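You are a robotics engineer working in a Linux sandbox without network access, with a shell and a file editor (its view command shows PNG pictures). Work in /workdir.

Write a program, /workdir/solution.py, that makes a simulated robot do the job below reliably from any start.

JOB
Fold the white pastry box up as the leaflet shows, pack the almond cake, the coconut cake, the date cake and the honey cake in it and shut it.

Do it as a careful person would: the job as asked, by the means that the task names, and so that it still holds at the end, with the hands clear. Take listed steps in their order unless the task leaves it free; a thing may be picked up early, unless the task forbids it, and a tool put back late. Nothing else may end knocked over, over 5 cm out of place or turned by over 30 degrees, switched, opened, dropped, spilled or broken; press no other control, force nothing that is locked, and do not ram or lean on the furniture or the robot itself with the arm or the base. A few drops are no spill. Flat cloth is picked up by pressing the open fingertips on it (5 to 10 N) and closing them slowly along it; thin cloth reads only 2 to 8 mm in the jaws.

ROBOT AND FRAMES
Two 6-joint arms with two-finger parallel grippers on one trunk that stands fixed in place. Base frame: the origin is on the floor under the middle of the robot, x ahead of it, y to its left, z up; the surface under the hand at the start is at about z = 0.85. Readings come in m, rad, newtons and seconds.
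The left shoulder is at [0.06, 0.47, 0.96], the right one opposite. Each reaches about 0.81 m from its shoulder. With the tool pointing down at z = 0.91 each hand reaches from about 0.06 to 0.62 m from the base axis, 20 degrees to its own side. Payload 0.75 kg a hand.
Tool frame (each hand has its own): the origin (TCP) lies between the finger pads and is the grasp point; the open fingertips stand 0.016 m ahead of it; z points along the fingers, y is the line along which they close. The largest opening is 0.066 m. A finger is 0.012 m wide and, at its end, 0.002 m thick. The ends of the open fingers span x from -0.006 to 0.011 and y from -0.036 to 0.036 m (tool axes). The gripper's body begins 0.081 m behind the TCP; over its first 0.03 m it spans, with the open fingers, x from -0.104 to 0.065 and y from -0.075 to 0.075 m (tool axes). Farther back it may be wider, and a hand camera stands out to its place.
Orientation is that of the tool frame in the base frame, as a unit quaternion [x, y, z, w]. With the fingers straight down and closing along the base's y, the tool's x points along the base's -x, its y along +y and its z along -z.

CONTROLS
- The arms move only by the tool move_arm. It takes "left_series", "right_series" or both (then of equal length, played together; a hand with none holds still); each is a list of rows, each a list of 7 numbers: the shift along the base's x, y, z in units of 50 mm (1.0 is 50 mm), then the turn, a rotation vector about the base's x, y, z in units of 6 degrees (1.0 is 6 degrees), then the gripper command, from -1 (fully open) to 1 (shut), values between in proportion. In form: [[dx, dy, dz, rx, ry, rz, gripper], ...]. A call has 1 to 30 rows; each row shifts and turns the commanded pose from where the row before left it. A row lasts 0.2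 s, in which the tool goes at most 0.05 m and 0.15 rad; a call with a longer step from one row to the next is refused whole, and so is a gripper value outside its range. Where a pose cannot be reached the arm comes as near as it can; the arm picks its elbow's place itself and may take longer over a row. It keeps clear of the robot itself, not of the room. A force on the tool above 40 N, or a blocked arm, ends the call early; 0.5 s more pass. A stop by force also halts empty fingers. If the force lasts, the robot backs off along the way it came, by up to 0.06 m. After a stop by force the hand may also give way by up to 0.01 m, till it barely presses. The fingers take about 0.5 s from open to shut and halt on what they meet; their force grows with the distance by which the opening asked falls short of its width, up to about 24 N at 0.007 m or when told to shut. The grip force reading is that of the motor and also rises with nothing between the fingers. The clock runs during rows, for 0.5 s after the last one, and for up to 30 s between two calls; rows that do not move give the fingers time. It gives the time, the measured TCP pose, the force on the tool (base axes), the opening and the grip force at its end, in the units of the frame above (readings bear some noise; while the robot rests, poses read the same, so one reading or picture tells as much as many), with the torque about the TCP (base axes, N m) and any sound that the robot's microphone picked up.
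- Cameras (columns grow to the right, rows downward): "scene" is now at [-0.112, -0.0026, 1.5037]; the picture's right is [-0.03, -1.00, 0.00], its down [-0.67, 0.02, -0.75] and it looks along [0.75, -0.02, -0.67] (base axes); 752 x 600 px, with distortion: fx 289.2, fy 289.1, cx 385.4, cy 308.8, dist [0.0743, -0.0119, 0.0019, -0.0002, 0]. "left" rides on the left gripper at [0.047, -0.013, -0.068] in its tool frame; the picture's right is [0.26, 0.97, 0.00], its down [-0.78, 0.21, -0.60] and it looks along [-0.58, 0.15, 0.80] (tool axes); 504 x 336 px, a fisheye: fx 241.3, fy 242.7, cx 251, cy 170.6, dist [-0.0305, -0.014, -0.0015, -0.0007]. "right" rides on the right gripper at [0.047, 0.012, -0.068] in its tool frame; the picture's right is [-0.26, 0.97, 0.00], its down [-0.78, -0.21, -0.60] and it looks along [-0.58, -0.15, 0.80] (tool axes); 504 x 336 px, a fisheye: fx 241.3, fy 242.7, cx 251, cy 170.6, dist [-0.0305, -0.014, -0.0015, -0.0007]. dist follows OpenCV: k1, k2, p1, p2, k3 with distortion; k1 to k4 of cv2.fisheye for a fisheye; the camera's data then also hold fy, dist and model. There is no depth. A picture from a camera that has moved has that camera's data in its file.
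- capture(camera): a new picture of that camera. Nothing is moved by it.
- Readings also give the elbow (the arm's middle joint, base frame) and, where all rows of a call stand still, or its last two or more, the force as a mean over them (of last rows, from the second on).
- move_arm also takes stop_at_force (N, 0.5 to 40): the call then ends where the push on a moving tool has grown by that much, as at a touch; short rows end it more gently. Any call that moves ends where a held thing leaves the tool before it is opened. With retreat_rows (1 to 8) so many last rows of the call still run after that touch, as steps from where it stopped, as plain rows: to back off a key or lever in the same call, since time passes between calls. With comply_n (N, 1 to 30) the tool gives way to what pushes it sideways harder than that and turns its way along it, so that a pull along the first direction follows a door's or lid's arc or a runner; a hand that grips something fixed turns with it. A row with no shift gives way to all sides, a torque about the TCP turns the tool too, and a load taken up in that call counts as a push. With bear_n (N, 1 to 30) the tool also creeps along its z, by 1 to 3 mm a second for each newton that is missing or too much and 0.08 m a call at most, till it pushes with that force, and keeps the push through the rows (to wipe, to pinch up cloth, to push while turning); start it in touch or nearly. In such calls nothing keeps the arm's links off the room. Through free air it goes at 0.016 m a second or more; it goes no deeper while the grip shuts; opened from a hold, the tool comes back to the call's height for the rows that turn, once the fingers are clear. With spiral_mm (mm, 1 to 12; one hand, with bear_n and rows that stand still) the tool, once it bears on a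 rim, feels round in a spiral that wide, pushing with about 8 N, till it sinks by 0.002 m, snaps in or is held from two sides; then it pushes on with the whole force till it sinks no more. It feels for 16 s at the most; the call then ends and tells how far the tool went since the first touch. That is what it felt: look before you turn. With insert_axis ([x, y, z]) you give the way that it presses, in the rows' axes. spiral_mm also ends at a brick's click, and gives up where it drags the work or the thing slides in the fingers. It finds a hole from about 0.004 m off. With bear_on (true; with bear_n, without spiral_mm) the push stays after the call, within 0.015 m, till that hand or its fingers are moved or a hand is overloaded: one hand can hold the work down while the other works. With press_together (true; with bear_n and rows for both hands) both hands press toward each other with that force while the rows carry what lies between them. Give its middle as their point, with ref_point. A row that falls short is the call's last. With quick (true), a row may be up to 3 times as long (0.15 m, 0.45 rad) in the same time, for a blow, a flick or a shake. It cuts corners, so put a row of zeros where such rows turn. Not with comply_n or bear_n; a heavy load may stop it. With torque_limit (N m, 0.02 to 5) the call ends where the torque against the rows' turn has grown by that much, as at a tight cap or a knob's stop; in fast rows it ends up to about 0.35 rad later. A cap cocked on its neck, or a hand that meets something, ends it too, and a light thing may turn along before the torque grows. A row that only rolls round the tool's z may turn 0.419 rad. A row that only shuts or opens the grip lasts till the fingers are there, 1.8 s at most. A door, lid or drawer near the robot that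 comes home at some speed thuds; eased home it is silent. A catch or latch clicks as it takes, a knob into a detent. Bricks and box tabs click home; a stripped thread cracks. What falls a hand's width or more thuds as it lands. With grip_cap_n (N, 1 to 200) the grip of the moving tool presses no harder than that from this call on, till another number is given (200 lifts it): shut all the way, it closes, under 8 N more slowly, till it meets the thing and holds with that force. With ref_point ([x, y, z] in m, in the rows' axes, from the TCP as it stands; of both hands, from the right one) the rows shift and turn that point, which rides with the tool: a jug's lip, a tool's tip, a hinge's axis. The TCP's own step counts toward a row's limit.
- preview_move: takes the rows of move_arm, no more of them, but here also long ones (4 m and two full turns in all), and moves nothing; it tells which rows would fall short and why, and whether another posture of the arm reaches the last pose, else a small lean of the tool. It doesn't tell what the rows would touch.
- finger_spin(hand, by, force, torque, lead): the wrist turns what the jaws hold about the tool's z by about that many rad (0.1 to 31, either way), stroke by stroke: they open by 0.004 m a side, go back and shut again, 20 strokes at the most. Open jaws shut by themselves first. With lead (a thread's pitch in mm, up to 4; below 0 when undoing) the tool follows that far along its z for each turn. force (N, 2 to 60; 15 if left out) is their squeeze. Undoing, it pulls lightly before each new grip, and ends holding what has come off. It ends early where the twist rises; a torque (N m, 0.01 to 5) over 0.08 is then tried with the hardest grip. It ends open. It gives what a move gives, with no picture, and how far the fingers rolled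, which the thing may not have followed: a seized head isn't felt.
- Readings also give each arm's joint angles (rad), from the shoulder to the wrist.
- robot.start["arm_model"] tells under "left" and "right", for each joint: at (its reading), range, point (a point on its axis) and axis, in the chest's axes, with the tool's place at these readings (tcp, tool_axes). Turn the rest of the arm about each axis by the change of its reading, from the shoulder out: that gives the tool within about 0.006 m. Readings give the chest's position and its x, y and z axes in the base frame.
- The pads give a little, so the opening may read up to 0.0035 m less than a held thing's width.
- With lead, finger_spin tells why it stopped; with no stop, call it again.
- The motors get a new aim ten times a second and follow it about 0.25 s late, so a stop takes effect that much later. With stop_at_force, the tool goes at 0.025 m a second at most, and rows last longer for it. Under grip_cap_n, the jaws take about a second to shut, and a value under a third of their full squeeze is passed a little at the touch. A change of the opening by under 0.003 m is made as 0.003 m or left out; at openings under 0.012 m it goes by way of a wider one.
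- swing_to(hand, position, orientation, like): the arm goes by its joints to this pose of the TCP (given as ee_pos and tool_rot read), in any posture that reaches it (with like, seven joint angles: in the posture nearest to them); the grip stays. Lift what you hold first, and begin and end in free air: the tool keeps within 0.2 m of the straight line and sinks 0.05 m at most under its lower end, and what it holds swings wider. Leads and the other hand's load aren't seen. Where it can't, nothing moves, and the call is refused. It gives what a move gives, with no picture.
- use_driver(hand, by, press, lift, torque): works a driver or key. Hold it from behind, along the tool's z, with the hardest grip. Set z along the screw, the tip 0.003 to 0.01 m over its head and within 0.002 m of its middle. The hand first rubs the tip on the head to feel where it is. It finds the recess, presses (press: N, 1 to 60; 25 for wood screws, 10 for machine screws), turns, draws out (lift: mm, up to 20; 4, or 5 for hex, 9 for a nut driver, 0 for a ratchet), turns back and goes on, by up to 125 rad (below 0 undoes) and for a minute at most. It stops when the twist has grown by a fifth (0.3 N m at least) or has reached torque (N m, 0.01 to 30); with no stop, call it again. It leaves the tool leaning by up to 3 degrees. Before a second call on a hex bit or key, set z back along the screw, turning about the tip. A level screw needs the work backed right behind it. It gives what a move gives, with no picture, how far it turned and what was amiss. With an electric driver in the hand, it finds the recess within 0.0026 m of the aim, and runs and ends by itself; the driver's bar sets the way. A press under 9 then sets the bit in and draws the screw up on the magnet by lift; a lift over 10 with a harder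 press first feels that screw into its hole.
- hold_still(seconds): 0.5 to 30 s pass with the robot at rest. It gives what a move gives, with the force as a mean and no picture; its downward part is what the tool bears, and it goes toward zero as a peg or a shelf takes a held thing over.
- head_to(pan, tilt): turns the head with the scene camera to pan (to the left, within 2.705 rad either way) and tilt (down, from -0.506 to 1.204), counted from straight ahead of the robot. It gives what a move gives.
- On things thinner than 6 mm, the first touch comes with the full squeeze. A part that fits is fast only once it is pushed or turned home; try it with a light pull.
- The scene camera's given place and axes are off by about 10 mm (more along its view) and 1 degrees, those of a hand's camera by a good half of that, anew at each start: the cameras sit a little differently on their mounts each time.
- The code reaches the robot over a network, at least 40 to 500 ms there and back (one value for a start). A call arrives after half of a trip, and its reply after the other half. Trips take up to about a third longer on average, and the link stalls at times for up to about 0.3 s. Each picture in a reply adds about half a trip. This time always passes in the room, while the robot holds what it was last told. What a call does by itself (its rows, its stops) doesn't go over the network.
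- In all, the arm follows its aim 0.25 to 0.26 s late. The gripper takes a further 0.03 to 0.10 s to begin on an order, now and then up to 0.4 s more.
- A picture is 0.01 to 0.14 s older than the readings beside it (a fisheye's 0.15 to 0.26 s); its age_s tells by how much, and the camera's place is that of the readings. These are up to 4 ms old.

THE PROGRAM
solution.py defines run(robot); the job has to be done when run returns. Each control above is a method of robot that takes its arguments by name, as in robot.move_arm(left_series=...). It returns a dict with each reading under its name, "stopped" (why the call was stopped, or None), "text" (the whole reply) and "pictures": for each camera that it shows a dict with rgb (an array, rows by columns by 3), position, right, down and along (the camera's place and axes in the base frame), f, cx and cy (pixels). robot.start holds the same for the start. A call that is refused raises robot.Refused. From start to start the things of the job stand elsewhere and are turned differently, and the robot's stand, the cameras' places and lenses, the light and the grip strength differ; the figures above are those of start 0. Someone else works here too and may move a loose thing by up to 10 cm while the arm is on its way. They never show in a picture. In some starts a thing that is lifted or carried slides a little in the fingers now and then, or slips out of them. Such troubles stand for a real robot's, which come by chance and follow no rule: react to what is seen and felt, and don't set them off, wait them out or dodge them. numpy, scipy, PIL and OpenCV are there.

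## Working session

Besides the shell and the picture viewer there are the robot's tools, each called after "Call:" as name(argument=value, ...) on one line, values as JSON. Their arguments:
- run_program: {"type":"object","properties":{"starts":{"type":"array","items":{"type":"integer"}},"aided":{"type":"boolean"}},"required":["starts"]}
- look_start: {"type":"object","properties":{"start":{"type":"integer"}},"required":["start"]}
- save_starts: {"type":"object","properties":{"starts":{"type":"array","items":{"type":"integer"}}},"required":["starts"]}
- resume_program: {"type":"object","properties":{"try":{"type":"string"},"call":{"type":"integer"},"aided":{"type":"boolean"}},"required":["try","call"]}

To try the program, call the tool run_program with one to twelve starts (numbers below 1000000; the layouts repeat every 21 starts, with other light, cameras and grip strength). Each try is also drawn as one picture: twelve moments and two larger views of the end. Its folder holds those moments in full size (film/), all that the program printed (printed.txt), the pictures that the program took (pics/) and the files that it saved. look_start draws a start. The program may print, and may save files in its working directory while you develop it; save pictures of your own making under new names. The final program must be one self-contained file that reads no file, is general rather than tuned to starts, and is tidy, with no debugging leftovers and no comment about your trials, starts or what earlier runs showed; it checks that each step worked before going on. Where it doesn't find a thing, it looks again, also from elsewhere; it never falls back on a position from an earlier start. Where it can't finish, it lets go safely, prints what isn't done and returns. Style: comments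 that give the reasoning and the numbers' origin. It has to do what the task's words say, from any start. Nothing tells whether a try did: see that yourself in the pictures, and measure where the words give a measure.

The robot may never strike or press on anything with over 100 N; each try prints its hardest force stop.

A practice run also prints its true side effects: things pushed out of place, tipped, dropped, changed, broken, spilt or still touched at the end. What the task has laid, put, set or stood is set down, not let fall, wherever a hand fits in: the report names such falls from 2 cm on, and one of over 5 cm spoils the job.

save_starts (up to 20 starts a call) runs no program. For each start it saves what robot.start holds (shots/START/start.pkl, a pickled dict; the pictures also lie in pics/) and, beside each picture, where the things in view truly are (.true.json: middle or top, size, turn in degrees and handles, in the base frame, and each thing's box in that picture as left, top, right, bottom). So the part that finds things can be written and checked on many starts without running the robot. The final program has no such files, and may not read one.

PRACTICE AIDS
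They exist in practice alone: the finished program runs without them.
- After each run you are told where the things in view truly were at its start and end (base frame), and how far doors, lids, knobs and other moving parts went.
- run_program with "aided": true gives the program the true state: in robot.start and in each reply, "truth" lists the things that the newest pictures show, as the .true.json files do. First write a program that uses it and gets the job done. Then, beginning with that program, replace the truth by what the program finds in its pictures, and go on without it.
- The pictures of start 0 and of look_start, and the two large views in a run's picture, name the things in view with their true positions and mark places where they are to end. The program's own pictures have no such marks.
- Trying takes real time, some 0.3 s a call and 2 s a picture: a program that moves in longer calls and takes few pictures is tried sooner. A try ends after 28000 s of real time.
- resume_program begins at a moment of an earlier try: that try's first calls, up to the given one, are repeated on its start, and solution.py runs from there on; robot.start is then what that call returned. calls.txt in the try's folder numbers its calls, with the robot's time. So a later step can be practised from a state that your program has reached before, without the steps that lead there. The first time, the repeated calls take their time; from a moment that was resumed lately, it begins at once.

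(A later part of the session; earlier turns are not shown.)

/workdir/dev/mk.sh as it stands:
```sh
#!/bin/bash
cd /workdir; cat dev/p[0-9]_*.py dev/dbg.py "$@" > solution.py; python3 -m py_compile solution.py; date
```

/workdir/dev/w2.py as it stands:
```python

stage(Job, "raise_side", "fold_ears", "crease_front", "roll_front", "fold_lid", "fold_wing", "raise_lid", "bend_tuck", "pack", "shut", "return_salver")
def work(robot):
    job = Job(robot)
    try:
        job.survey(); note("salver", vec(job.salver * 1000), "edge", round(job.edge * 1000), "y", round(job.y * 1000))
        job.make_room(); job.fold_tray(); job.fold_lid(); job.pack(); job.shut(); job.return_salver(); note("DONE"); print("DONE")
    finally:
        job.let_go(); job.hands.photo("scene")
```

Call:
run_program(starts=[91,92,93,94,95,96], aided=false)

```text
start 91: the program ran to its end; ended at 548 s after 257 calls; force stops 0; side effects: none; picture: runs/075_start91/film.png
truly, at the start (base frame, m): white pastry box middle [0.426, 0.175, 0.851], turned -82.0 degrees; almond cake middle [0.552, -0.214, 0.864], turned 43.0 degrees; white pastry box inside top [0.428, 0.176, 0.853], turned -82.0 degrees; coconut cake middle [0.554, -0.13, 0.864], turned -47.0 degrees; date cake middle [0.468, -0.211, 0.863], turned -47.0 degrees; honey cake middle [0.47, -0.127, 0.863], turned 43.0 degrees; white pastry box front wall middle [0.328, 0.161, 0.851], turned to -0.0 degrees (shut 90.0, open 0.0); white pastry box wall top middle [0.303, 0.157, 0.851], turned to 0.0 degrees (shut 90.0, open 0.0); white pastry box inner wall middle [0.277, 0.153, 0.851], turned to 0.0 degrees (shut 90.0, open 0.0); white pastry box right front ear middle [0.342, 0.052, 0.851], turned to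 -0.0 degrees (shut 90.0, open 0.0); white pastry box right side middle [0.443, 0.067, 0.851], turned to 0.0 degrees (shut 90.0, open 0.0); white pastry box left front ear middle [0.31, 0.268, 0.851], turned to -0.0 degrees (shut 90.0, open 0.0); white pastry box left side middle [0.41, 0.283, 0.851], turned to 0.0 degrees (shut 90.0, open 0.0); white pastry box back wall middle [0.525, 0.19, 0.851], turned to -0.0 degrees (shut 90.0, open 0.0); white pastry box right back ear middle [0.54, 0.082, 0.851], turned to 0.0 degrees (shut 90.0, open 0.0); cake salver middle [0.511, -0.171, 0.853], turned -2.0 degrees
truly, at the end (base frame, m): white pastry box middle [0.324, 0.107, 0.851], turned -92.0 degrees; white pastry box inside top [0.326, 0.107, 0.853], turned -92.0 degrees; white pastry box wall top middle [0.251, 0.11, 0.897], turned to 87.2 degrees (shut 90.0, open 0.0); white pastry box lid flap middle [0.259, 0.109, 0.878], turned to 86.5 degrees (shut 90.0, open 0.0); white pastry box front wall middle [0.248, 0.11, 0.874], turned to 89.3 degrees (shut 90.0, open 0.0); white pastry box lid middle [0.332, 0.106, 0.896], turned to 93.0 degrees (shut 90.0, open 0.0); white pastry box left side middle [0.328, 0.193, 0.874], turned to 89.5 degrees (shut 90.0, open 0.0); cake salver middle [0.523, -0.158, 0.853], turned 0.0 degrees; white pastry box right lid wing middle [0.325, 0.027, 0.879], turned to 98.0 degrees (shut 90.0, open 0.0); white pastry box right side middle [0.321, 0.02, 0.874], turned to 89.3 degrees (shut 90.0, open 0.0); white pastry box back wall middle [0.402, 0.103, 0.874], turned to 87.2 degrees (shut 90.0, open 0.0); orange half middle [0.595, -0.325, 0.868], turned 83.0 degrees; white pastry box right back ear middle [0.395, 0.042, 0.874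], turned to 89.3 degrees (shut 90.0, open 0.0); orange half middle [0.593, -0.409, 0.868], turned 85.0 degrees; orange half middle [0.68, -0.325, 0.868], turned 88.0 degrees; orange middle [0.551, -0.501, 0.886]
truly, parts that move: white pastry box front wall turns from 90 (shut) to 0 (open) degrees: -0 at the start, -0 to 90.7 on the way, 89.3 at the end; white pastry box wall top turns from 90 (shut) to 0 (open) degrees: 0 at the start, 0 to 89 on the way, 87.2 at the end; white pastry box inner wall turns from 90 (shut) to 0 (open) degrees: 0 at the start, 0 to 128.3 on the way, 91.9 at the end; white pastry box right front ear turns from 90 (shut) to 0 (open) degrees: -0 at the start, -76.7 to 172 on the way, 89.6 at the end; white pastry box right side turns from 90 (shut) to 0 (open) degrees: 0 at the start, 0 to 160.3 on the way, 89.3 at the end; white pastry box left front ear turns from 90 (shut) to 0 (open) degrees: -0 at the start, -78.9 to 172 on the way, 89.6 at the end; white pastry box left side turns from 90 (shut) to 0 (open) degrees: 0 at the start, 0 to 161.6 on the way, 89.5 at the end; white pastry box back wall turns from 90 (shut) to 0 (open) degrees: -0 at the start, -3 to 90.6 on the way, 87.2 at the end
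The box is folded, packed and shut.

start 92: the program ran to its end; ended at 509 s after 259 calls; force stops 0; side effects: date cake broken; picture: runs/075_start92/film.png
truly, at the start (base frame, m): white pastry box middle [0.395, 0.179, 0.851], turned -104.0 degrees; almond cake middle [0.434, -0.194, 0.864], turned 74.0 degrees; white pastry box inside top [0.397, 0.179, 0.853], turned -104.0 degrees; coconut cake middle [0.393, -0.121, 0.864], turned -16.0 degrees; date cake middle [0.36, -0.235, 0.863], turned -16.0 degrees; honey cake middle [0.319, -0.162, 0.863], turned 74.0 degrees; white pastry box front wall middle [0.299, 0.203, 0.851], turned to -0.0 degrees (shut 90.0, open 0.0); white pastry box right front ear middle [0.271, 0.097, 0.851], turned to -0.0 degrees (shut 90.0, open 0.0); white pastry box wall top middle [0.274, 0.209, 0.851], turned to -0.0 degrees (shut 90.0, open 0.0); white pastry box right side middle [0.369, 0.073, 0.851], turned to 0.0 degrees (shut 90.0, open 0.0); white pastry box inner wall middle [0.249, 0.215, 0.851], turned to -0.0 degrees (shut 90.0, open 0.0); white pastry box left front ear middle [0.322, 0.309, 0.851], turned to 0.0 degrees (shut 90.0, open 0.0); cake salver middle [0.377, -0.178, 0.853], turned 29.0 degrees; white pastry box left side middle [0.421, 0.285, 0.851], turned to 0.0 degrees (shut 90.0, open 0.0); white pastry box back wall middle [0.492, 0.156, 0.851], turned to -0.0 degrees (shut 90.0, open 0.0); white pastry box right back ear middle [0.465, 0.05, 0.851], turned to 0.0 degrees (shut 90.0, open 0.0)
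truly, at the end (base frame, m): white pastry box inside top [0.314, 0.098, 0.853], turned -90.0 degrees; white pastry box wall top middle [0.239, 0.098, 0.897], turned to 89.0 degrees (shut 90.0, open 0.0); white pastry box front wall middle [0.235, 0.098, 0.874], turned to 89.4 degrees (shut 90.0, open 0.0); white pastry box inner wall middle [0.242, 0.098, 0.874], turned to 90.1 degrees (shut 90.0, open 0.0); white pastry box lid flap middle [0.247, 0.098, 0.872], turned to 84.7 degrees (shut 90.0, open 0.0); white pastry box lid middle [0.319, 0.098, 0.893], turned to 94.9 degrees (shut 90.0, open 0.0); white pastry box left side middle [0.312, 0.185, 0.874], turned to 89.6 degrees (shut 90.0, open 0.0); white pastry box right lid wing middle [0.317, 0.019, 0.876], turned to 97.4 degrees (shut 90.0, open 0.0); white pastry box right side middle [0.312, 0.012, 0.874], turned to 90.4 degrees (shut 90.0, open 0.0); cake salver middle [0.404, -0.185, 0.853], turned 24.0 degrees; white pastry box back wall middle [0.39, 0.099, 0.874], turned to 87.5 degrees (shut 90.0, open 0.0); orange half middle [0.595, -0.325, 0.868], turned 83.0 degrees; orange half middle [0.68, -0.325, 0.868], turned 88.0 degrees; orange half middle [0.593, -0.409, 0.868], turned 85.0 degrees
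truly, parts that move: white pastry box front wall turns from 90 (shut) to 0 (open) degrees: -0 at the start, -0 to 90.6 on the way, 89.4 at the end; white pastry box right front ear turns from 90 (shut) to 0 (open) degrees: -0 at the start, -78.7 to 172 on the way, 89.6 at the end; white pastry box wall top turns from 90 (shut) to 0 (open) degrees: -0 at the start, -0 to 90.5 on the way, 89 at the end; white pastry box right side turns from 90 (shut) to 0 (open) degrees: 0 at the start, 0 to 160.9 on the way, 90.4 at the end; white pastry box inner wall turns from 90 (shut) to 0 (open) degrees: -0 at the start, -0 to 131.9 on the way, 90.1 at the end; white pastry box left front ear turns from 90 (shut) to 0 (open) degrees: 0 at the start, -78.9 to 172 on the way, 89.6 at the end; white pastry box left side turns from 90 (shut) to 0 (open) degrees: 0 at the start, 0 to 161.5 on the way, 89.6 at the end; white pastry box back wall turns from 90 (shut) to 0 (open) degrees: -0 at the start, -2.3 to 90.5 on the way, 87.5 at the end
The box is folded, packed and shut.

start 93: the program ran to its end; ended at 473 s after 246 calls; force stops 0; side effects: none; picture: runs/075_start93/film.png
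truly, at the start (base frame, m): white pastry box middle [0.368, 0.147, 0.851], turned 35.0 degrees; almond cake middle [0.365, -0.104, 0.864], turned -172.0 degrees; white pastry box inside top [0.368, 0.149, 0.853], turned 35.0 degrees; coconut cake middle [0.315, -0.172, 0.864], turned 98.0 degrees; date cake middle [0.433, -0.154, 0.863], turned 98.0 degrees; honey cake middle [0.383, -0.222, 0.863], turned -172.0 degrees; cake salver middle [0.374, -0.163, 0.853], turned 143.0 degrees; white pastry box left side middle [0.279, 0.085, 0.851], turned to 0.0 degrees (shut 90.0, open 0.0); white pastry box back wall middle [0.311, 0.229, 0.851], turned to -0.0 degrees (shut 90.0, open 0.0); white pastry box left back ear middle [0.223, 0.165, 0.851], turned to 0.0 degrees (shut 90.0, open 0.0); white pastry box front wall middle [0.426, 0.066, 0.851], turned to -0.0 degrees (shut 90.0, open 0.0); white pastry box left front ear middle [0.338, 0.001, 0.851], turned to -0.0 degrees (shut 90.0, open 0.0); white pastry box wall top middle [0.44, 0.045, 0.851], turned to 0.0 degrees (shut 90.0, open 0.0); white pastry box right side middle [0.458, 0.21, 0.851], turned to 0.0 degrees (shut 90.0, open 0.0); white pastry box right back ear middle [0.401, 0.291, 0.851], turned to 0.0 degrees (shut 90.0, open 0.0); white pastry box inner wall middle [0.455, 0.024, 0.851], turned to 0.0 degrees (shut 90.0, open 0.0)
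truly, at the end (base frame, m): white pastry box middle [0.317, 0.106, 0.851], turned -95.0 degrees; white pastry box inside top [0.319, 0.106, 0.853], turned -95.0 degrees; white pastry box wall top middle [0.244, 0.113, 0.897], turned to 88.3 degrees (shut 90.0, open 0.0); white pastry box lid flap middle [0.252, 0.112, 0.878], turned to 87.5 degrees (shut 90.0, open 0.0); white pastry box front wall middle [0.241, 0.113, 0.874], turned to 89.3 degrees (shut 90.0, open 0.0); white pastry box inner wall middle [0.248, 0.112, 0.875], turned to 90.8 degrees (shut 90.0, open 0.0); white pastry box lid middle [0.324, 0.105, 0.896], turned to 92.1 degrees (shut 90.0, open 0.0); white pastry box left side middle [0.325, 0.192, 0.874], turned to 89.9 degrees (shut 90.0, open 0.0); white pastry box right lid wing middle [0.314, 0.026, 0.879], turned to 96.1 degrees (shut 90.0, open 0.0); cake salver middle [0.378, -0.165, 0.853], turned 145.0 degrees; white pastry box right side middle [0.309, 0.019, 0.874], turned to 89.1 degrees (shut 90.0, open 0.0); white pastry box back wall middle [0.394, 0.099, 0.874], turned to 87.9 degrees (shut 90.0, open 0.0); orange half middle [0.595, -0.325, 0.868], turned 83.0 degrees; orange half middle [0.68, -0.325, 0.868], turned 88.0 degrees; orange half middle [0.593, -0.409, 0.868], turned 85.0 degrees
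truly, parts that move: white pastry box left side turns from 90 (shut) to 0 (open) degrees: 0 at the start, 0 to 161.6 on the way, 89.9 at the end; white pastry box back wall turns from 90 (shut) to 0 (open) degrees: -0 at the start, -2.3 to 90.6 on the way, 87.9 at the end; white pastry box left back ear turns from 90 (shut) to 0 (open) degrees: 0 at the start, -78.8 to 172 on the way, 89.4 at the end; white pastry box front wall turns from 90 (shut) to 0 (open) degrees: -0 at the start, -0 to 90.6 on the way, 89.3 at the end; white pastry box left front ear turns from 90 (shut) to 0 (open) degrees: -0 at the start, -78.8 to 172 on the way, 89.6 at the end; white pastry box wall top turns from 90 (shut) to 0 (open) degrees: 0 at the start, 0 to 90.2 on the way, 88.3 at the end; white pastry box right side turns from 90 (shut) to 0 (open) degrees: 0 at the start, 0 to 161 on the way, 89.1 at the end; white pastry box right back ear turns from 90 (shut) to 0 (open) degrees: 0 at the start, -78.9 to 172 on the way, 89.4 at the end
The box is folded, packed and shut.

start 94: the program ran to its end; ended at 648 s after 265 calls; force stops 0; side effects: cake salver was pushed out of place; picture: runs/075_start94/film.png
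truly, at the start (base frame, m): white pastry box middle [0.361, 0.221, 0.851], turned -79.0 degrees; almond cake middle [0.387, -0.041, 0.864], turned 172.0 degrees; white pastry box inside top [0.363, 0.222, 0.853], turned -79.0 degrees; coconut cake middle [0.319, -0.091, 0.864], turned 82.0 degrees; date cake middle [0.437, -0.108, 0.863], turned 82.0 degrees; honey cake middle [0.37, -0.158, 0.863], turned 172.0 degrees; white pastry box back wall middle [0.459, 0.241, 0.851], turned to -0.0 degrees (shut 90.0, open 0.0); white pastry box left back ear middle [0.437, 0.347, 0.851], turned to 0.0 degrees (shut 90.0, open 0.0); white pastry box left side middle [0.34, 0.328, 0.851], turned to 0.0 degrees (shut 90.0, open 0.0); white pastry box lid middle [0.551, 0.259, 0.851], turned to 0.0 degrees (shut 90.0, open 0.0); white pastry box left lid wing middle [0.534, 0.357, 0.851], turned to 0.0 degrees (shut 90.0, open 0.0); cake salver middle [0.378, -0.099, 0.853], turned 127.0 degrees; white pastry box right back ear middle [0.479, 0.134, 0.851], turned to 0.0 degrees (shut 90.0, open 0.0); white pastry box front wall middle [0.264, 0.202, 0.851], turned to -0.0 degrees (shut 90.0, open 0.0); white pastry box right side middle [0.382, 0.114, 0.851], turned to 0.0 degrees (shut 90.0, open 0.0); white pastry box left front ear middle [0.24, 0.309, 0.851], turned to -0.0 degrees (shut 90.0, open 0.0)
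truly, at the end (base frame, m): white pastry box middle [0.33, 0.098, 0.851], turned -90.0 degrees; almond cake middle [0.361, 0.117, 0.863], turned 176.0 degrees; white pastry box inside top [0.332, 0.098, 0.853], turned -90.0 degrees; coconut cake middle [0.309, 0.141, 0.863], turned 87.0 degrees; date cake middle [0.423, -0.175, 0.865], turned 68.0 degrees; honey cake middle [0.311, 0.078, 0.862], turned -179.0 degrees; white pastry box right side middle [0.331, 0.011, 0.874], turned to 89.9 degrees (shut 90.0, open 0.0); white pastry box left side middle [0.33, 0.184, 0.874], turned to 90.1 degrees (shut 90.0, open 0.0); white pastry box right lid wing middle [0.478, 0.018, 0.944], turned to 98.6 degrees (shut 90.0, open 0.0); cake salver middle [0.345, -0.174, 0.853], turned 130.0 degrees; white pastry box left front ear middle [0.257, 0.156, 0.874], turned to 89.6 degrees (shut 90.0, open 0.0); white pastry box right back ear middle [0.403, 0.037, 0.874], turned to 91.1 degrees (shut 90.0, open 0.0); white pastry box wall top middle [0.257, 0.098, 0.897], turned to 87.7 degrees (shut 90.0, open 0.0); white pastry box left lid wing middle [0.477, 0.179, 0.944], turned to 91.2 degrees (shut 90.0, open 0.0); white pastry box inner wall middle [0.261, 0.098, 0.875], turned to 91.3 degrees (shut 90.0, open 0.0); white pastry box front wall middle [0.254, 0.098, 0.874], turned to 89.4 degrees (shut 90.0, open 0.0)
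truly, parts that move: white pastry box back wall turns from 90 (shut) to 0 (open) degrees: -0 at the start, -2.1 to 90.6 on the way, 30.4 at the end; white pastry box left back ear turns from 90 (shut) to 0 (open) degrees: 0 at the start, -78.9 to 172 on the way, 91 at the end; white pastry box left side turns from 90 (shut) to 0 (open) degrees: 0 at the start, 0 to 161.5 on the way, 90.1 at the end; white pastry box lid turns from 90 (shut) to 0 (open) degrees: 0 at the start, -0.3 to 55.4 on the way, 22.4 at the end; white pastry box left lid wing turns from 90 (shut) to 0 (open) degrees: 0 at the start, 0 to 172 on the way, 91.2 at the end; white pastry box right back ear turns from 90 (shut) to 0 (open) degrees: 0 at the start, -78.8 to 172 on the way, 91.1 at the end; white pastry box front wall turns from 90 (shut) to 0 (open) degrees: -0 at the start, -0 to 90.6 on the way, 89.4 at the end; white pastry box right side turns from 90 (shut) to 0 (open) degrees: 0 at the start, 0 to 161 on the way, 89.9 at the end
Stopped: the right hand does not reach [ 0.41 -0.    0.93]. Not done: pack the cakes; shut the box; slide the salver back; take the hands away.

start 95: the program ran to its end; ended at 502 s after 248 calls; force stops 0; side effects: none; picture: runs/075_start95/film.png
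truly, at the start (base frame, m): white pastry box middle [0.357, 0.258, 0.851], turned -94.0 degrees; almond cake middle [0.414, -0.108, 0.864], turned 33.0 degrees; white pastry box inside top [0.359, 0.258, 0.853], turned -94.0 degrees; coconut cake middle [0.431, -0.026, 0.864], turned -57.0 degrees; date cake middle [0.332, -0.091, 0.863], turned -57.0 degrees; honey cake middle [0.349, -0.009, 0.863], turned 33.0 degrees; white pastry box right side middle [0.349, 0.149, 0.851], turned to 0.0 degrees (shut 90.0, open 0.0); white pastry box front wall middle [0.258, 0.266, 0.851], turned to -0.0 degrees (shut 90.0, open 0.0); cake salver middle [0.381, -0.058, 0.853], turned -12.0 degrees; white pastry box back wall middle [0.456, 0.251, 0.851], turned to -0.0 degrees (shut 90.0, open 0.0); white pastry box right front ear middle [0.248, 0.157, 0.851], turned to -0.0 degrees (shut 90.0, open 0.0); white pastry box right back ear middle [0.447, 0.142, 0.851], turned to 0.0 degrees (shut 90.0, open 0.0); white pastry box wall top middle [0.232, 0.268, 0.851], turned to -0.0 degrees (shut 90.0, open 0.0); white pastry box left side middle [0.366, 0.367, 0.851], turned to 0.0 degrees (shut 90.0, open 0.0); white pastry box inner wall middle [0.207, 0.27, 0.851], turned to -0.0 degrees (shut 90.0, open 0.0); white pastry box left front ear middle [0.264, 0.375, 0.851], turned to -0.0 degrees (shut 90.0, open 0.0)
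truly, at the end (base frame, m): white pastry box middle [0.324, 0.131, 0.851], turned -88.0 degrees; white pastry box inside top [0.326, 0.131, 0.853], turned -88.0 degrees; white pastry box wall top middle [0.251, 0.129, 0.897], turned to 87.7 degrees (shut 90.0, open 0.0); white pastry box lid flap middle [0.259, 0.129, 0.877], turned to 87.8 degrees (shut 90.0, open 0.0); white pastry box front wall middle [0.247, 0.129, 0.874], turned to 89.3 degrees (shut 90.0, open 0.0); white pastry box inner wall middle [0.255, 0.129, 0.875], turned to 91.4 degrees (shut 90.0, open 0.0); white pastry box lid middle [0.33, 0.131, 0.896], turned to 92.1 degrees (shut 90.0, open 0.0); white pastry box left side middle [0.322, 0.218, 0.874], turned to 90.0 degrees (shut 90.0, open 0.0); cake salver middle [0.38, -0.054, 0.853], turned -9.0 degrees; white pastry box right side middle [0.326, 0.044, 0.874], turned to 89.2 degrees (shut 90.0, open 0.0); white pastry box right lid wing middle [0.33, 0.052, 0.879], turned to 98.0 degrees (shut 90.0, open 0.0); white pastry box back wall middle [0.401, 0.133, 0.874], turned to 88.4 degrees (shut 90.0, open 0.0); orange half middle [0.595, -0.225, 0.868], turned 83.0 degrees; orange half middle [0.593, -0.309, 0.868], turned 85.0 degrees; orange middle [0.551, -0.401, 0.886]; orange half middle [0.68, -0.225, 0.868], turned 88.0 degrees
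truly, parts that move: white pastry box right side turns from 90 (shut) to 0 (open) degrees: 0 at the start, 0 to 160.5 on the way, 89.2 at the end; white pastry box front wall turns from 90 (shut) to 0 (open) degrees: -0 at the start, -0 to 90.6 on the way, 89.3 at the end; white pastry box back wall turns from 90 (shut) to 0 (open) degrees: -0 at the start, -2.1 to 90.5 on the way, 88.4 at the end; white pastry box right front ear turns from 90 (shut) to 0 (open) degrees: -0 at the start, -77.4 to 172 on the way, 89.6 at the end; white pastry box right back ear turns from 90 (shut) to 0 (open) degrees: 0 at the start, -77.4 to 172 on the way, 89.4 at the end; white pastry box wall top turns from 90 (shut) to 0 (open) degrees: -0 at the start, -0 to 89.4 on the way, 87.7 at the end; white pastry box left side turns from 90 (shut) to 0 (open) degrees: 0 at the start, 0 to 161.5 on the way, 90 at the end; white pastry box inner wall turns from 90 (shut) to 0 (open) degrees: -0 at the start, -0 to 129.7 on the way, 91.4 at the end
The box is folded, packed and shut.

start 96: the program ran to its end; ended at 488 s after 246 calls; force stops 0; side effects: none; picture: runs/075_start96/film.png
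truly, at the start (base frame, m): white pastry box middle [0.387, 0.11, 0.851], turned -121.0 degrees; almond cake middle [0.361, -0.277, 0.864], turned -12.0 degrees; white pastry box inside top [0.388, 0.109, 0.853], turned -121.0 degrees; coconut cake middle [0.431, -0.231, 0.864], turned -102.0 degrees; date cake middle [0.315, -0.207, 0.863], turned -102.0 degrees; honey cake middle [0.385, -0.161, 0.863], turned -12.0 degrees; white pastry box right side middle [0.33, 0.016, 0.851], turned to 0.0 degrees (shut 90.0, open 0.0); white pastry box right front ear middle [0.243, 0.069, 0.851], turned to -0.0 degrees (shut 90.0, open 0.0); white pastry box right back ear middle [0.415, -0.034, 0.851], turned to 0.0 degrees (shut 90.0, open 0.0); white pastry box front wall middle [0.302, 0.161, 0.851], turned to -0.0 degrees (shut 90.0, open 0.0); white pastry box wall top middle [0.28, 0.175, 0.851], turned to 0.0 degrees (shut 90.0, open 0.0); white pastry box inner wall middle [0.258, 0.188, 0.851], turned to 0.0 degrees (shut 90.0, open 0.0); white pastry box back wall middle [0.472, 0.058, 0.851], turned to -0.0 degrees (shut 90.0, open 0.0); cake salver middle [0.373, -0.219, 0.853], turned -57.0 degrees; white pastry box right lid wing middle [0.503, -0.076, 0.851], turned to 0.0 degrees (shut 90.0, open 0.0); white pastry box left side middle [0.443, 0.203, 0.851], turned to 0.0 degrees (shut 90.0, open 0.0)
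truly, at the end (base frame, m): white pastry box inside top [0.318, 0.052, 0.853], turned -90.0 degrees; white pastry box wall top middle [0.242, 0.052, 0.897], turned to 87.3 degrees (shut 90.0, open 0.0); white pastry box front wall middle [0.239, 0.052, 0.874], turned to 89.4 degrees (shut 90.0, open 0.0); white pastry box inner wall middle [0.246, 0.052, 0.875], turned to 91.7 degrees (shut 90.0, open 0.0); white pastry box lid flap middle [0.251, 0.052, 0.874], turned to 85.4 degrees (shut 90.0, open 0.0); white pastry box lid middle [0.323, 0.052, 0.895], turned to 94.2 degrees (shut 90.0, open 0.0); white pastry box left side middle [0.316, 0.138, 0.874], turned to 89.4 degrees (shut 90.0, open 0.0); white pastry box right lid wing middle [0.32, -0.028, 0.878], turned to 97.8 degrees (shut 90.0, open 0.0); white pastry box right side middle [0.316, -0.035, 0.874], turned to 90.8 degrees (shut 90.0, open 0.0); cake salver middle [0.373, -0.219, 0.853], turned -57.0 degrees; white pastry box back wall middle [0.394, 0.051, 0.874], turned to 87.3 degrees (shut 90.0, open 0.0); orange half middle [0.595, -0.375, 0.868], turned 84.0 degrees; orange half middle [0.68, -0.374, 0.868], turned 88.0 degrees; orange half middle [0.593, -0.459, 0.868], turned 85.0 degrees
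truly, parts that move: white pastry box right side turns from 90 (shut) to 0 (open) degrees: 0 at the start, 0 to 161.3 on the way, 90.8 at the end; white pastry box right front ear turns from 90 (shut) to 0 (open) degrees: -0 at the start, -78.9 to 172 on the way, 89.6 at the end; white pastry box right back ear turns from 90 (shut) to 0 (open) degrees: 0 at the start, -78.9 to 172 on the way, 89.4 at the end; white pastry box front wall turns from 90 (shut) to 0 (open) degrees: -0 at the start, -0 to 90.6 on the way, 89.4 at the end; white pastry box wall top turns from 90 (shut) to 0 (open) degrees: 0 at the start, 0 to 89.4 on the way, 87.3 at the end; white pastry box inner wall turns from 90 (shut) to 0 (open) degrees: 0 at the start, 0 to 132.9 on the way, 91.7 at the end; white pastry box back wall turns from 90 (shut) to 0 (open) degrees: -0 at the start, -2.2 to 90.5 on the way, 87.3 at the end; white pastry box right lid wing turns from 90 (shut) to 0 (open) degrees: 0 at the start, 0 to 172 on the way, 97.8 at the end
The box is folded, packed and shut.
```

```bash
cd /workdir && for s in 92 94; do echo == $s; awk '$1>=160 {printf "%s:%s%s ", $1, int($2), substr($4,1,1)}' runs/075_start$s/calls.txt; echo; ls runs/075_start$s/pics | grep png | tail -32 | tr '\n' ' '; echo; done; cat dev/pics.py
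```

```text
== 92
160:300m 161:301m 162:304m 163:307m 164:309m 165:313m 166:313c 167:320m 168:321m 169:323m 170:323c 171:326m 172:327m 173:329m 174:329c 175:331m 176:334m 177:334c 178:335m 179:335c 180:338c 181:343m 182:343c 183:345m 184:346m 185:348m 186:352m 187:352c 188:358c 189:362m 190:362c 191:364m 192:367m 193:371m 194:372m 195:373m 196:375m 197:379m 198:379c 199:381c 200:389m 201:389c 202:391m 203:395m 204:398m 205:400m 206:401m 207:402m 208:406m 209:406c 210:406c 211:413m 212:413c 213:415m 214:422m 215:423m 216:424m 217:425m 218:429m 219:429c 220:429c 221:433m 222:433c 223:435m 224:439m 225:442m 226:443m 227:444m 228:445m 229:449m 230:450c 231:450c 232:454m 233:454c 234:455m 235:459m 236:462m 237:463m 238:464m 239:466m 240:469m 241:471m 242:471c 243:476m 244:479m 245:483m 246:484m 247:487m 248:489m 249:490m 250:491m 251:493m 252:495m 253:499m 254:499c 255:503m 256:504m 257:506m 258:506c 259:508m 
157_left.png 166_left.png 168_right.png 171_right.png 180_right.png 182_left.png 191_left.png 199_left.png 204_left.png 208_left.png 211_right.png 213_right.png 214_left.png 217_right.png 222_right.png 223_left.png 226_right.png 235_right.png 236_left.png 238_right.png 247_right.png 248_left.png 250_right.png 258_right.png 259_left.png 261_right.png 270_right.png 271_left.png 273_right.png 283_left.png 296_left.png 300_left.png 
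== 94
160:360m 161:363m 162:364c 163:370m 164:372m 165:376m 166:379m 167:381m 168:386m 169:386c 170:394m 171:395m 172:398m 173:398c 174:401m 175:403m 176:405m 177:406c 178:408m 179:411m 180:412c 181:414m 182:414c 183:418c 184:425m 185:425c 186:428m 187:432m 188:436m 189:437m 190:439m 191:440m 192:445m 193:445c 194:448c 195:456m 196:456c 197:458m 198:463m 199:465m 200:466m 201:467m 202:472m 203:472c 204:477c 205:484m 206:485c 207:487m 208:490m 209:494m 210:495m 211:497m 212:499m 213:503m 214:504c 215:506c 216:511m 217:511c 218:513m 219:520m 220:522m 221:523m 222:525m 223:529m 224:530c 225:533c 226:540m 227:541c 228:543m 229:547m 230:551m 231:553m 232:554m 233:556m 234:561m 235:561c 236:563c 237:570m 238:570c 239:573m 240:580m 241:584m 242:585m 243:586m 244:589m 245:593m 246:593c 247:599m 248:602m 249:603c 250:605c 251:610m 252:610c 253:613m 254:620m 255:624m 256:625m 257:626m 258:629m 259:633m 260:634c 261:639m 262:642m 263:643c 264:645c 265:648m 
186_right.png 189_left.png 198_left.png 206_left.png 210_left.png 215_left.png 218_right.png 220_right.png 221_left.png 224_right.png 232_right.png 233_left.png 236_right.png 243_right.png 245_left.png 247_right.png 256_right.png 257_left.png 259_right.png 267_right.png 268_left.png 270_right.png 279_right.png 280_left.png 282_right.png 291_left.png 294_right.png 295_left.png 297_right.png 306_left.png 309_right.png 310_left.png 
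import sys,glob,cv2,numpy as np
# usage: pics.py cols scale run:idx[,idx][:x0,y0,x1,y1] ...   (idx = k-th picture taken by the program, or a file stem)
cols,scale=int(sys.argv[1]),float(sys.argv[2]); ims=[]
for a in sys.argv[3:]:
    p=a.split(':'); d=glob.glob(f'/workdir/runs/{p[0]}')[0]
    fs=[f for f in sorted(glob.glob(d+'/pics/*.png')) if '/000_' not in f]
    for i in p[1].split(','):
        if i[0]=='f': f=sorted(glob.glob(d+'/film/*.png'))[int(i[1:])]
        else: f=fs[int(i)] if i.lstrip('-').isdigit() else f'{d}/pics/{i}.png'
        im=cv2.imread(f)
        if len(p)>2: x0,y0,x1,y1=map(int,p[2].split(',')); im=im[y0:y1,x0:x1]
        im=cv2.resize(im,None,fx=scale,fy=scale,interpolation=cv2.INTER_CUBIC)
        cv2.putText(im,p[0][-7:]+' '+i+' '+f.split('/')[-1][:-4],(4,14),0,0.5,(0,255,0),1); ims.append(im)
h=max(i.shape[0] for i in ims); w=max(i.shape[1] for i in ims)
ims=[cv2.copyMakeBorder(i,0,h-i.shape[0],0,w-i.shape[1],0) for i in ims]
while len(ims)%cols: ims.append(ims[0]*0)
cv2.imwrite('/workdir/v/a.png',np.vstack([np.hstack(ims[i:i+cols]) for i in range(0,len(ims),cols)]))
```

```bash
cd /workdir && python3 dev/pics.py 4 0.85 075_start92:222_right,226_right,235_right,238_right,247_right,250_right,258_right,261_right,270_right,273_right,271_left,283_left && cp v/a.png v/a92.png && python3 dev/pics.py 4 0.85 075_start94:232_right,243_right,256_right,259_right,267_right,270_right,279_right,282_right,294_right,297_right,309_right,306_left && cp v/a.png v/a94.png
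```

```text
(no output)
```

View /workdir/v/a92.png

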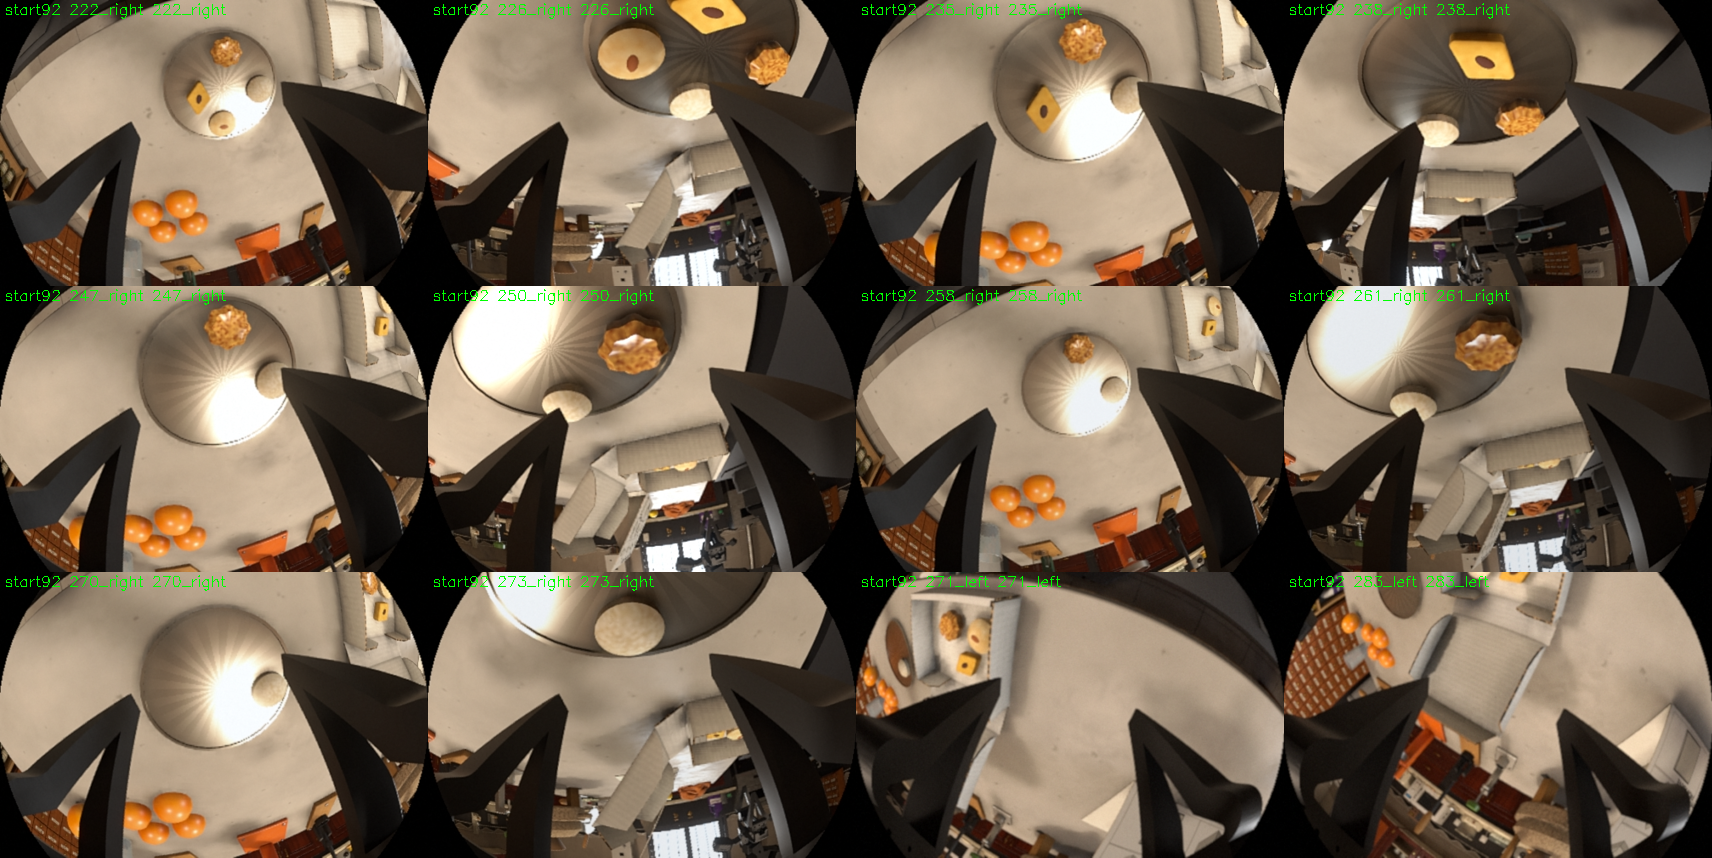

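View /workdir/v/a94.png

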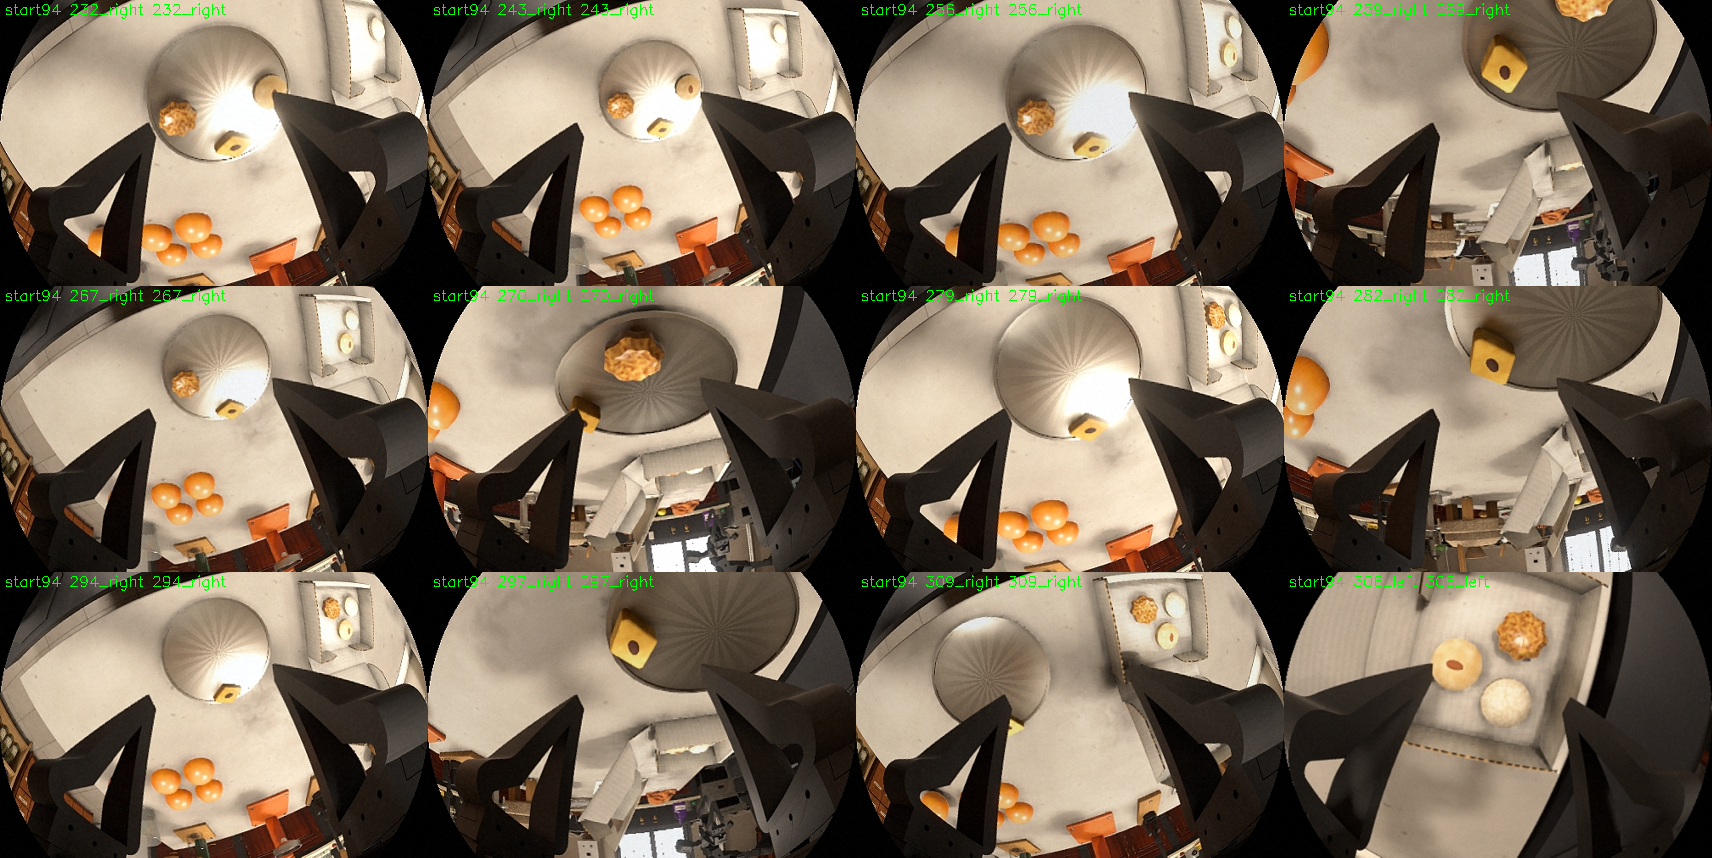

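```bash
cd /workdir && dev/mk.sh dev/w2.py
```

```text
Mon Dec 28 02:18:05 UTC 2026
```

Call:
run_program(starts=[92,94], aided=true)

```text
start 92: the program ran to its end; ended at 458 s after 239 calls; force stops 0; side effects: none; picture: runs/076_start92/film.png
truly, at the start (base frame, m): white pastry box middle [0.395, 0.179, 0.851], turned -104.0 degrees; almond cake middle [0.434, -0.194, 0.864], turned 74.0 degrees; white pastry box inside top [0.397, 0.179, 0.853], turned -104.0 degrees; coconut cake middle [0.393, -0.121, 0.864], turned -16.0 degrees; date cake middle [0.36, -0.235, 0.863], turned -16.0 degrees; honey cake middle [0.319, -0.162, 0.863], turned 74.0 degrees; white pastry box front wall middle [0.299, 0.203, 0.851], turned to -0.0 degrees (shut 90.0, open 0.0); white pastry box right front ear middle [0.271, 0.097, 0.851], turned to -0.0 degrees (shut 90.0, open 0.0); white pastry box wall top middle [0.274, 0.209, 0.851], turned to -0.0 degrees (shut 90.0, open 0.0); white pastry box right side middle [0.369, 0.073, 0.851], turned to 0.0 degrees (shut 90.0, open 0.0); white pastry box inner wall middle [0.249, 0.215, 0.851], turned to -0.0 degrees (shut 90.0, open 0.0); white pastry box left front ear middle [0.322, 0.309, 0.851], turned to 0.0 degrees (shut 90.0, open 0.0); cake salver middle [0.377, -0.178, 0.853], turned 29.0 degrees; white pastry box left side middle [0.421, 0.285, 0.851], turned to 0.0 degrees (shut 90.0, open 0.0); white pastry box back wall middle [0.492, 0.156, 0.851], turned to -0.0 degrees (shut 90.0, open 0.0); white pastry box right back ear middle [0.465, 0.05, 0.851], turned to 0.0 degrees (shut 90.0, open 0.0)
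truly, at the end (base frame, m): white pastry box middle [0.32, 0.099, 0.851], turned -92.0 degrees; white pastry box inside top [0.322, 0.099, 0.853], turned -92.0 degrees; white pastry box wall top middle [0.246, 0.101, 0.897], turned to 89.4 degrees (shut 90.0, open 0.0); white pastry box lid flap middle [0.255, 0.101, 0.879], turned to 86.9 degrees (shut 90.0, open 0.0); white pastry box front wall middle [0.243, 0.101, 0.874], turned to 89.3 degrees (shut 90.0, open 0.0); white pastry box inner wall middle [0.25, 0.101, 0.874], turned to 89.7 degrees (shut 90.0, open 0.0); white pastry box lid middle [0.327, 0.099, 0.897], turned to 92.5 degrees (shut 90.0, open 0.0); white pastry box left side middle [0.322, 0.186, 0.874], turned to 89.6 degrees (shut 90.0, open 0.0); white pastry box right lid wing middle [0.322, 0.019, 0.88], turned to 97.7 degrees (shut 90.0, open 0.0); white pastry box right side middle [0.317, 0.013, 0.874], turned to 90.4 degrees (shut 90.0, open 0.0); cake salver middle [0.389, -0.178, 0.853], turned 28.0 degrees; white pastry box back wall middle [0.398, 0.097, 0.874], turned to 87.2 degrees (shut 90.0, open 0.0); orange half middle [0.595, -0.325, 0.868], turned 83.0 degrees; orange half middle [0.68, -0.325, 0.868], turned 88.0 degrees; orange half middle [0.593, -0.409, 0.868], turned 85.0 degrees
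truly, parts that move: white pastry box front wall turns from 90 (shut) to 0 (open) degrees: -0 at the start, -0 to 90.6 on the way, 89.3 at the end; white pastry box right front ear turns from 90 (shut) to 0 (open) degrees: -0 at the start, -78.5 to 172 on the way, 89.6 at the end; white pastry box wall top turns from 90 (shut) to 0 (open) degrees: -0 at the start, -0 to 90.5 on the way, 89.4 at the end; white pastry box right side turns from 90 (shut) to 0 (open) degrees: 0 at the start, 0 to 160.8 on the way, 90.4 at the end; white pastry box inner wall turns from 90 (shut) to 0 (open) degrees: -0 at the start, -0 to 132.6 on the way, 89.7 at the end; white pastry box left front ear turns from 90 (shut) to 0 (open) degrees: 0 at the start, -78.9 to 172 on the way, 89.6 at the end; white pastry box left side turns from 90 (shut) to 0 (open) degrees: 0 at the start, 0 to 161.4 on the way, 89.6 at the end; white pastry box back wall turns from 90 (shut) to 0 (open) degrees: -0 at the start, -2.3 to 90.5 on the way, 87.2 at the end
DONE

start 94: the program ran to its end; ended at 672 s after 277 calls; force stops 0; side effects: none; picture: runs/076_start94/film.png
truly, at the start (base frame, m): white pastry box middle [0.361, 0.221, 0.851], turned -79.0 degrees; almond cake middle [0.387, -0.041, 0.864], turned 172.0 degrees; white pastry box inside top [0.363, 0.222, 0.853], turned -79.0 degrees; coconut cake middle [0.319, -0.091, 0.864], turned 82.0 degrees; date cake middle [0.437, -0.108, 0.863], turned 82.0 degrees; honey cake middle [0.37, -0.158, 0.863], turned 172.0 degrees; white pastry box back wall middle [0.459, 0.241, 0.851], turned to -0.0 degrees (shut 90.0, open 0.0); white pastry box left back ear middle [0.437, 0.347, 0.851], turned to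 0.0 degrees (shut 90.0, open 0.0); white pastry box left side middle [0.34, 0.328, 0.851], turned to 0.0 degrees (shut 90.0, open 0.0); white pastry box lid middle [0.551, 0.259, 0.851], turned to 0.0 degrees (shut 90.0, open 0.0); white pastry box left lid wing middle [0.534, 0.357, 0.851], turned to 0.0 degrees (shut 90.0, open 0.0); cake salver middle [0.378, -0.099, 0.853], turned 127.0 degrees; white pastry box right back ear middle [0.479, 0.134, 0.851], turned to 0.0 degrees (shut 90.0, open 0.0); white pastry box front wall middle [0.264, 0.202, 0.851], turned to -0.0 degrees (shut 90.0, open 0.0); white pastry box right side middle [0.382, 0.114, 0.851], turned to 0.0 degrees (shut 90.0, open 0.0); white pastry box left front ear middle [0.24, 0.309, 0.851], turned to -0.0 degrees (shut 90.0, open 0.0)
truly, at the end (base frame, m): white pastry box middle [0.333, 0.102, 0.851], turned -91.0 degrees; white pastry box inside top [0.335, 0.102, 0.853], turned -91.0 degrees; white pastry box wall top middle [0.26, 0.104, 0.897], turned to 87.6 degrees (shut 90.0, open 0.0); white pastry box front wall middle [0.256, 0.104, 0.874], turned to 89.3 degrees (shut 90.0, open 0.0); white pastry box lid flap middle [0.268, 0.103, 0.876], turned to 85.8 degrees (shut 90.0, open 0.0); white pastry box inner wall middle [0.263, 0.104, 0.875], turned to 91.5 degrees (shut 90.0, open 0.0); white pastry box lid middle [0.34, 0.102, 0.895], turned to 93.8 degrees (shut 90.0, open 0.0); white pastry box left side middle [0.335, 0.189, 0.874], turned to 89.9 degrees (shut 90.0, open 0.0); cake salver middle [0.363, -0.093, 0.853], turned 129.0 degrees; white pastry box right side middle [0.331, 0.016, 0.874], turned to 90.6 degrees (shut 90.0, open 0.0); white pastry box right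 lid wing middle [0.336, 0.023, 0.878], turned to 98.4 degrees (shut 90.0, open 0.0); orange half middle [0.595, -0.275, 0.868], turned 84.0 degrees; orange half middle [0.593, -0.359, 0.868], turned 85.0 degrees; orange middle [0.551, -0.45, 0.886]; orange half middle [0.68, -0.274, 0.868], turned 88.0 degrees
truly, parts that move: white pastry box back wall turns from 90 (shut) to 0 (open) degrees: -0 at the start, -2 to 90.6 on the way, 87.3 at the end; white pastry box left back ear turns from 90 (shut) to 0 (open) degrees: 0 at the start, -78.9 to 172 on the way, 91 at the end; white pastry box left side turns from 90 (shut) to 0 (open) degrees: 0 at the start, 0 to 161.5 on the way, 89.9 at the end; white pastry box lid turns from 90 (shut) to 0 (open) degrees: 0 at the start, -0.3 to 93.8 on the way, 93.8 at the end; white pastry box left lid wing turns from 90 (shut) to 0 (open) degrees: 0 at the start, 0 to 172 on the way, 91 at the end; white pastry box right back ear turns from 90 (shut) to 0 (open) degrees: 0 at the start, -77.8 to 172 on the way, 89.4 at the end; white pastry box front wall turns from 90 (shut) to 0 (open) degrees: -0 at the start, -0 to 90.6 on the way, 89.3 at the end; white pastry box right side turns from 90 (shut) to 0 (open) degrees: 0 at the start, 0 to 160.7 on the way, 90.6 at the end
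DONE
```

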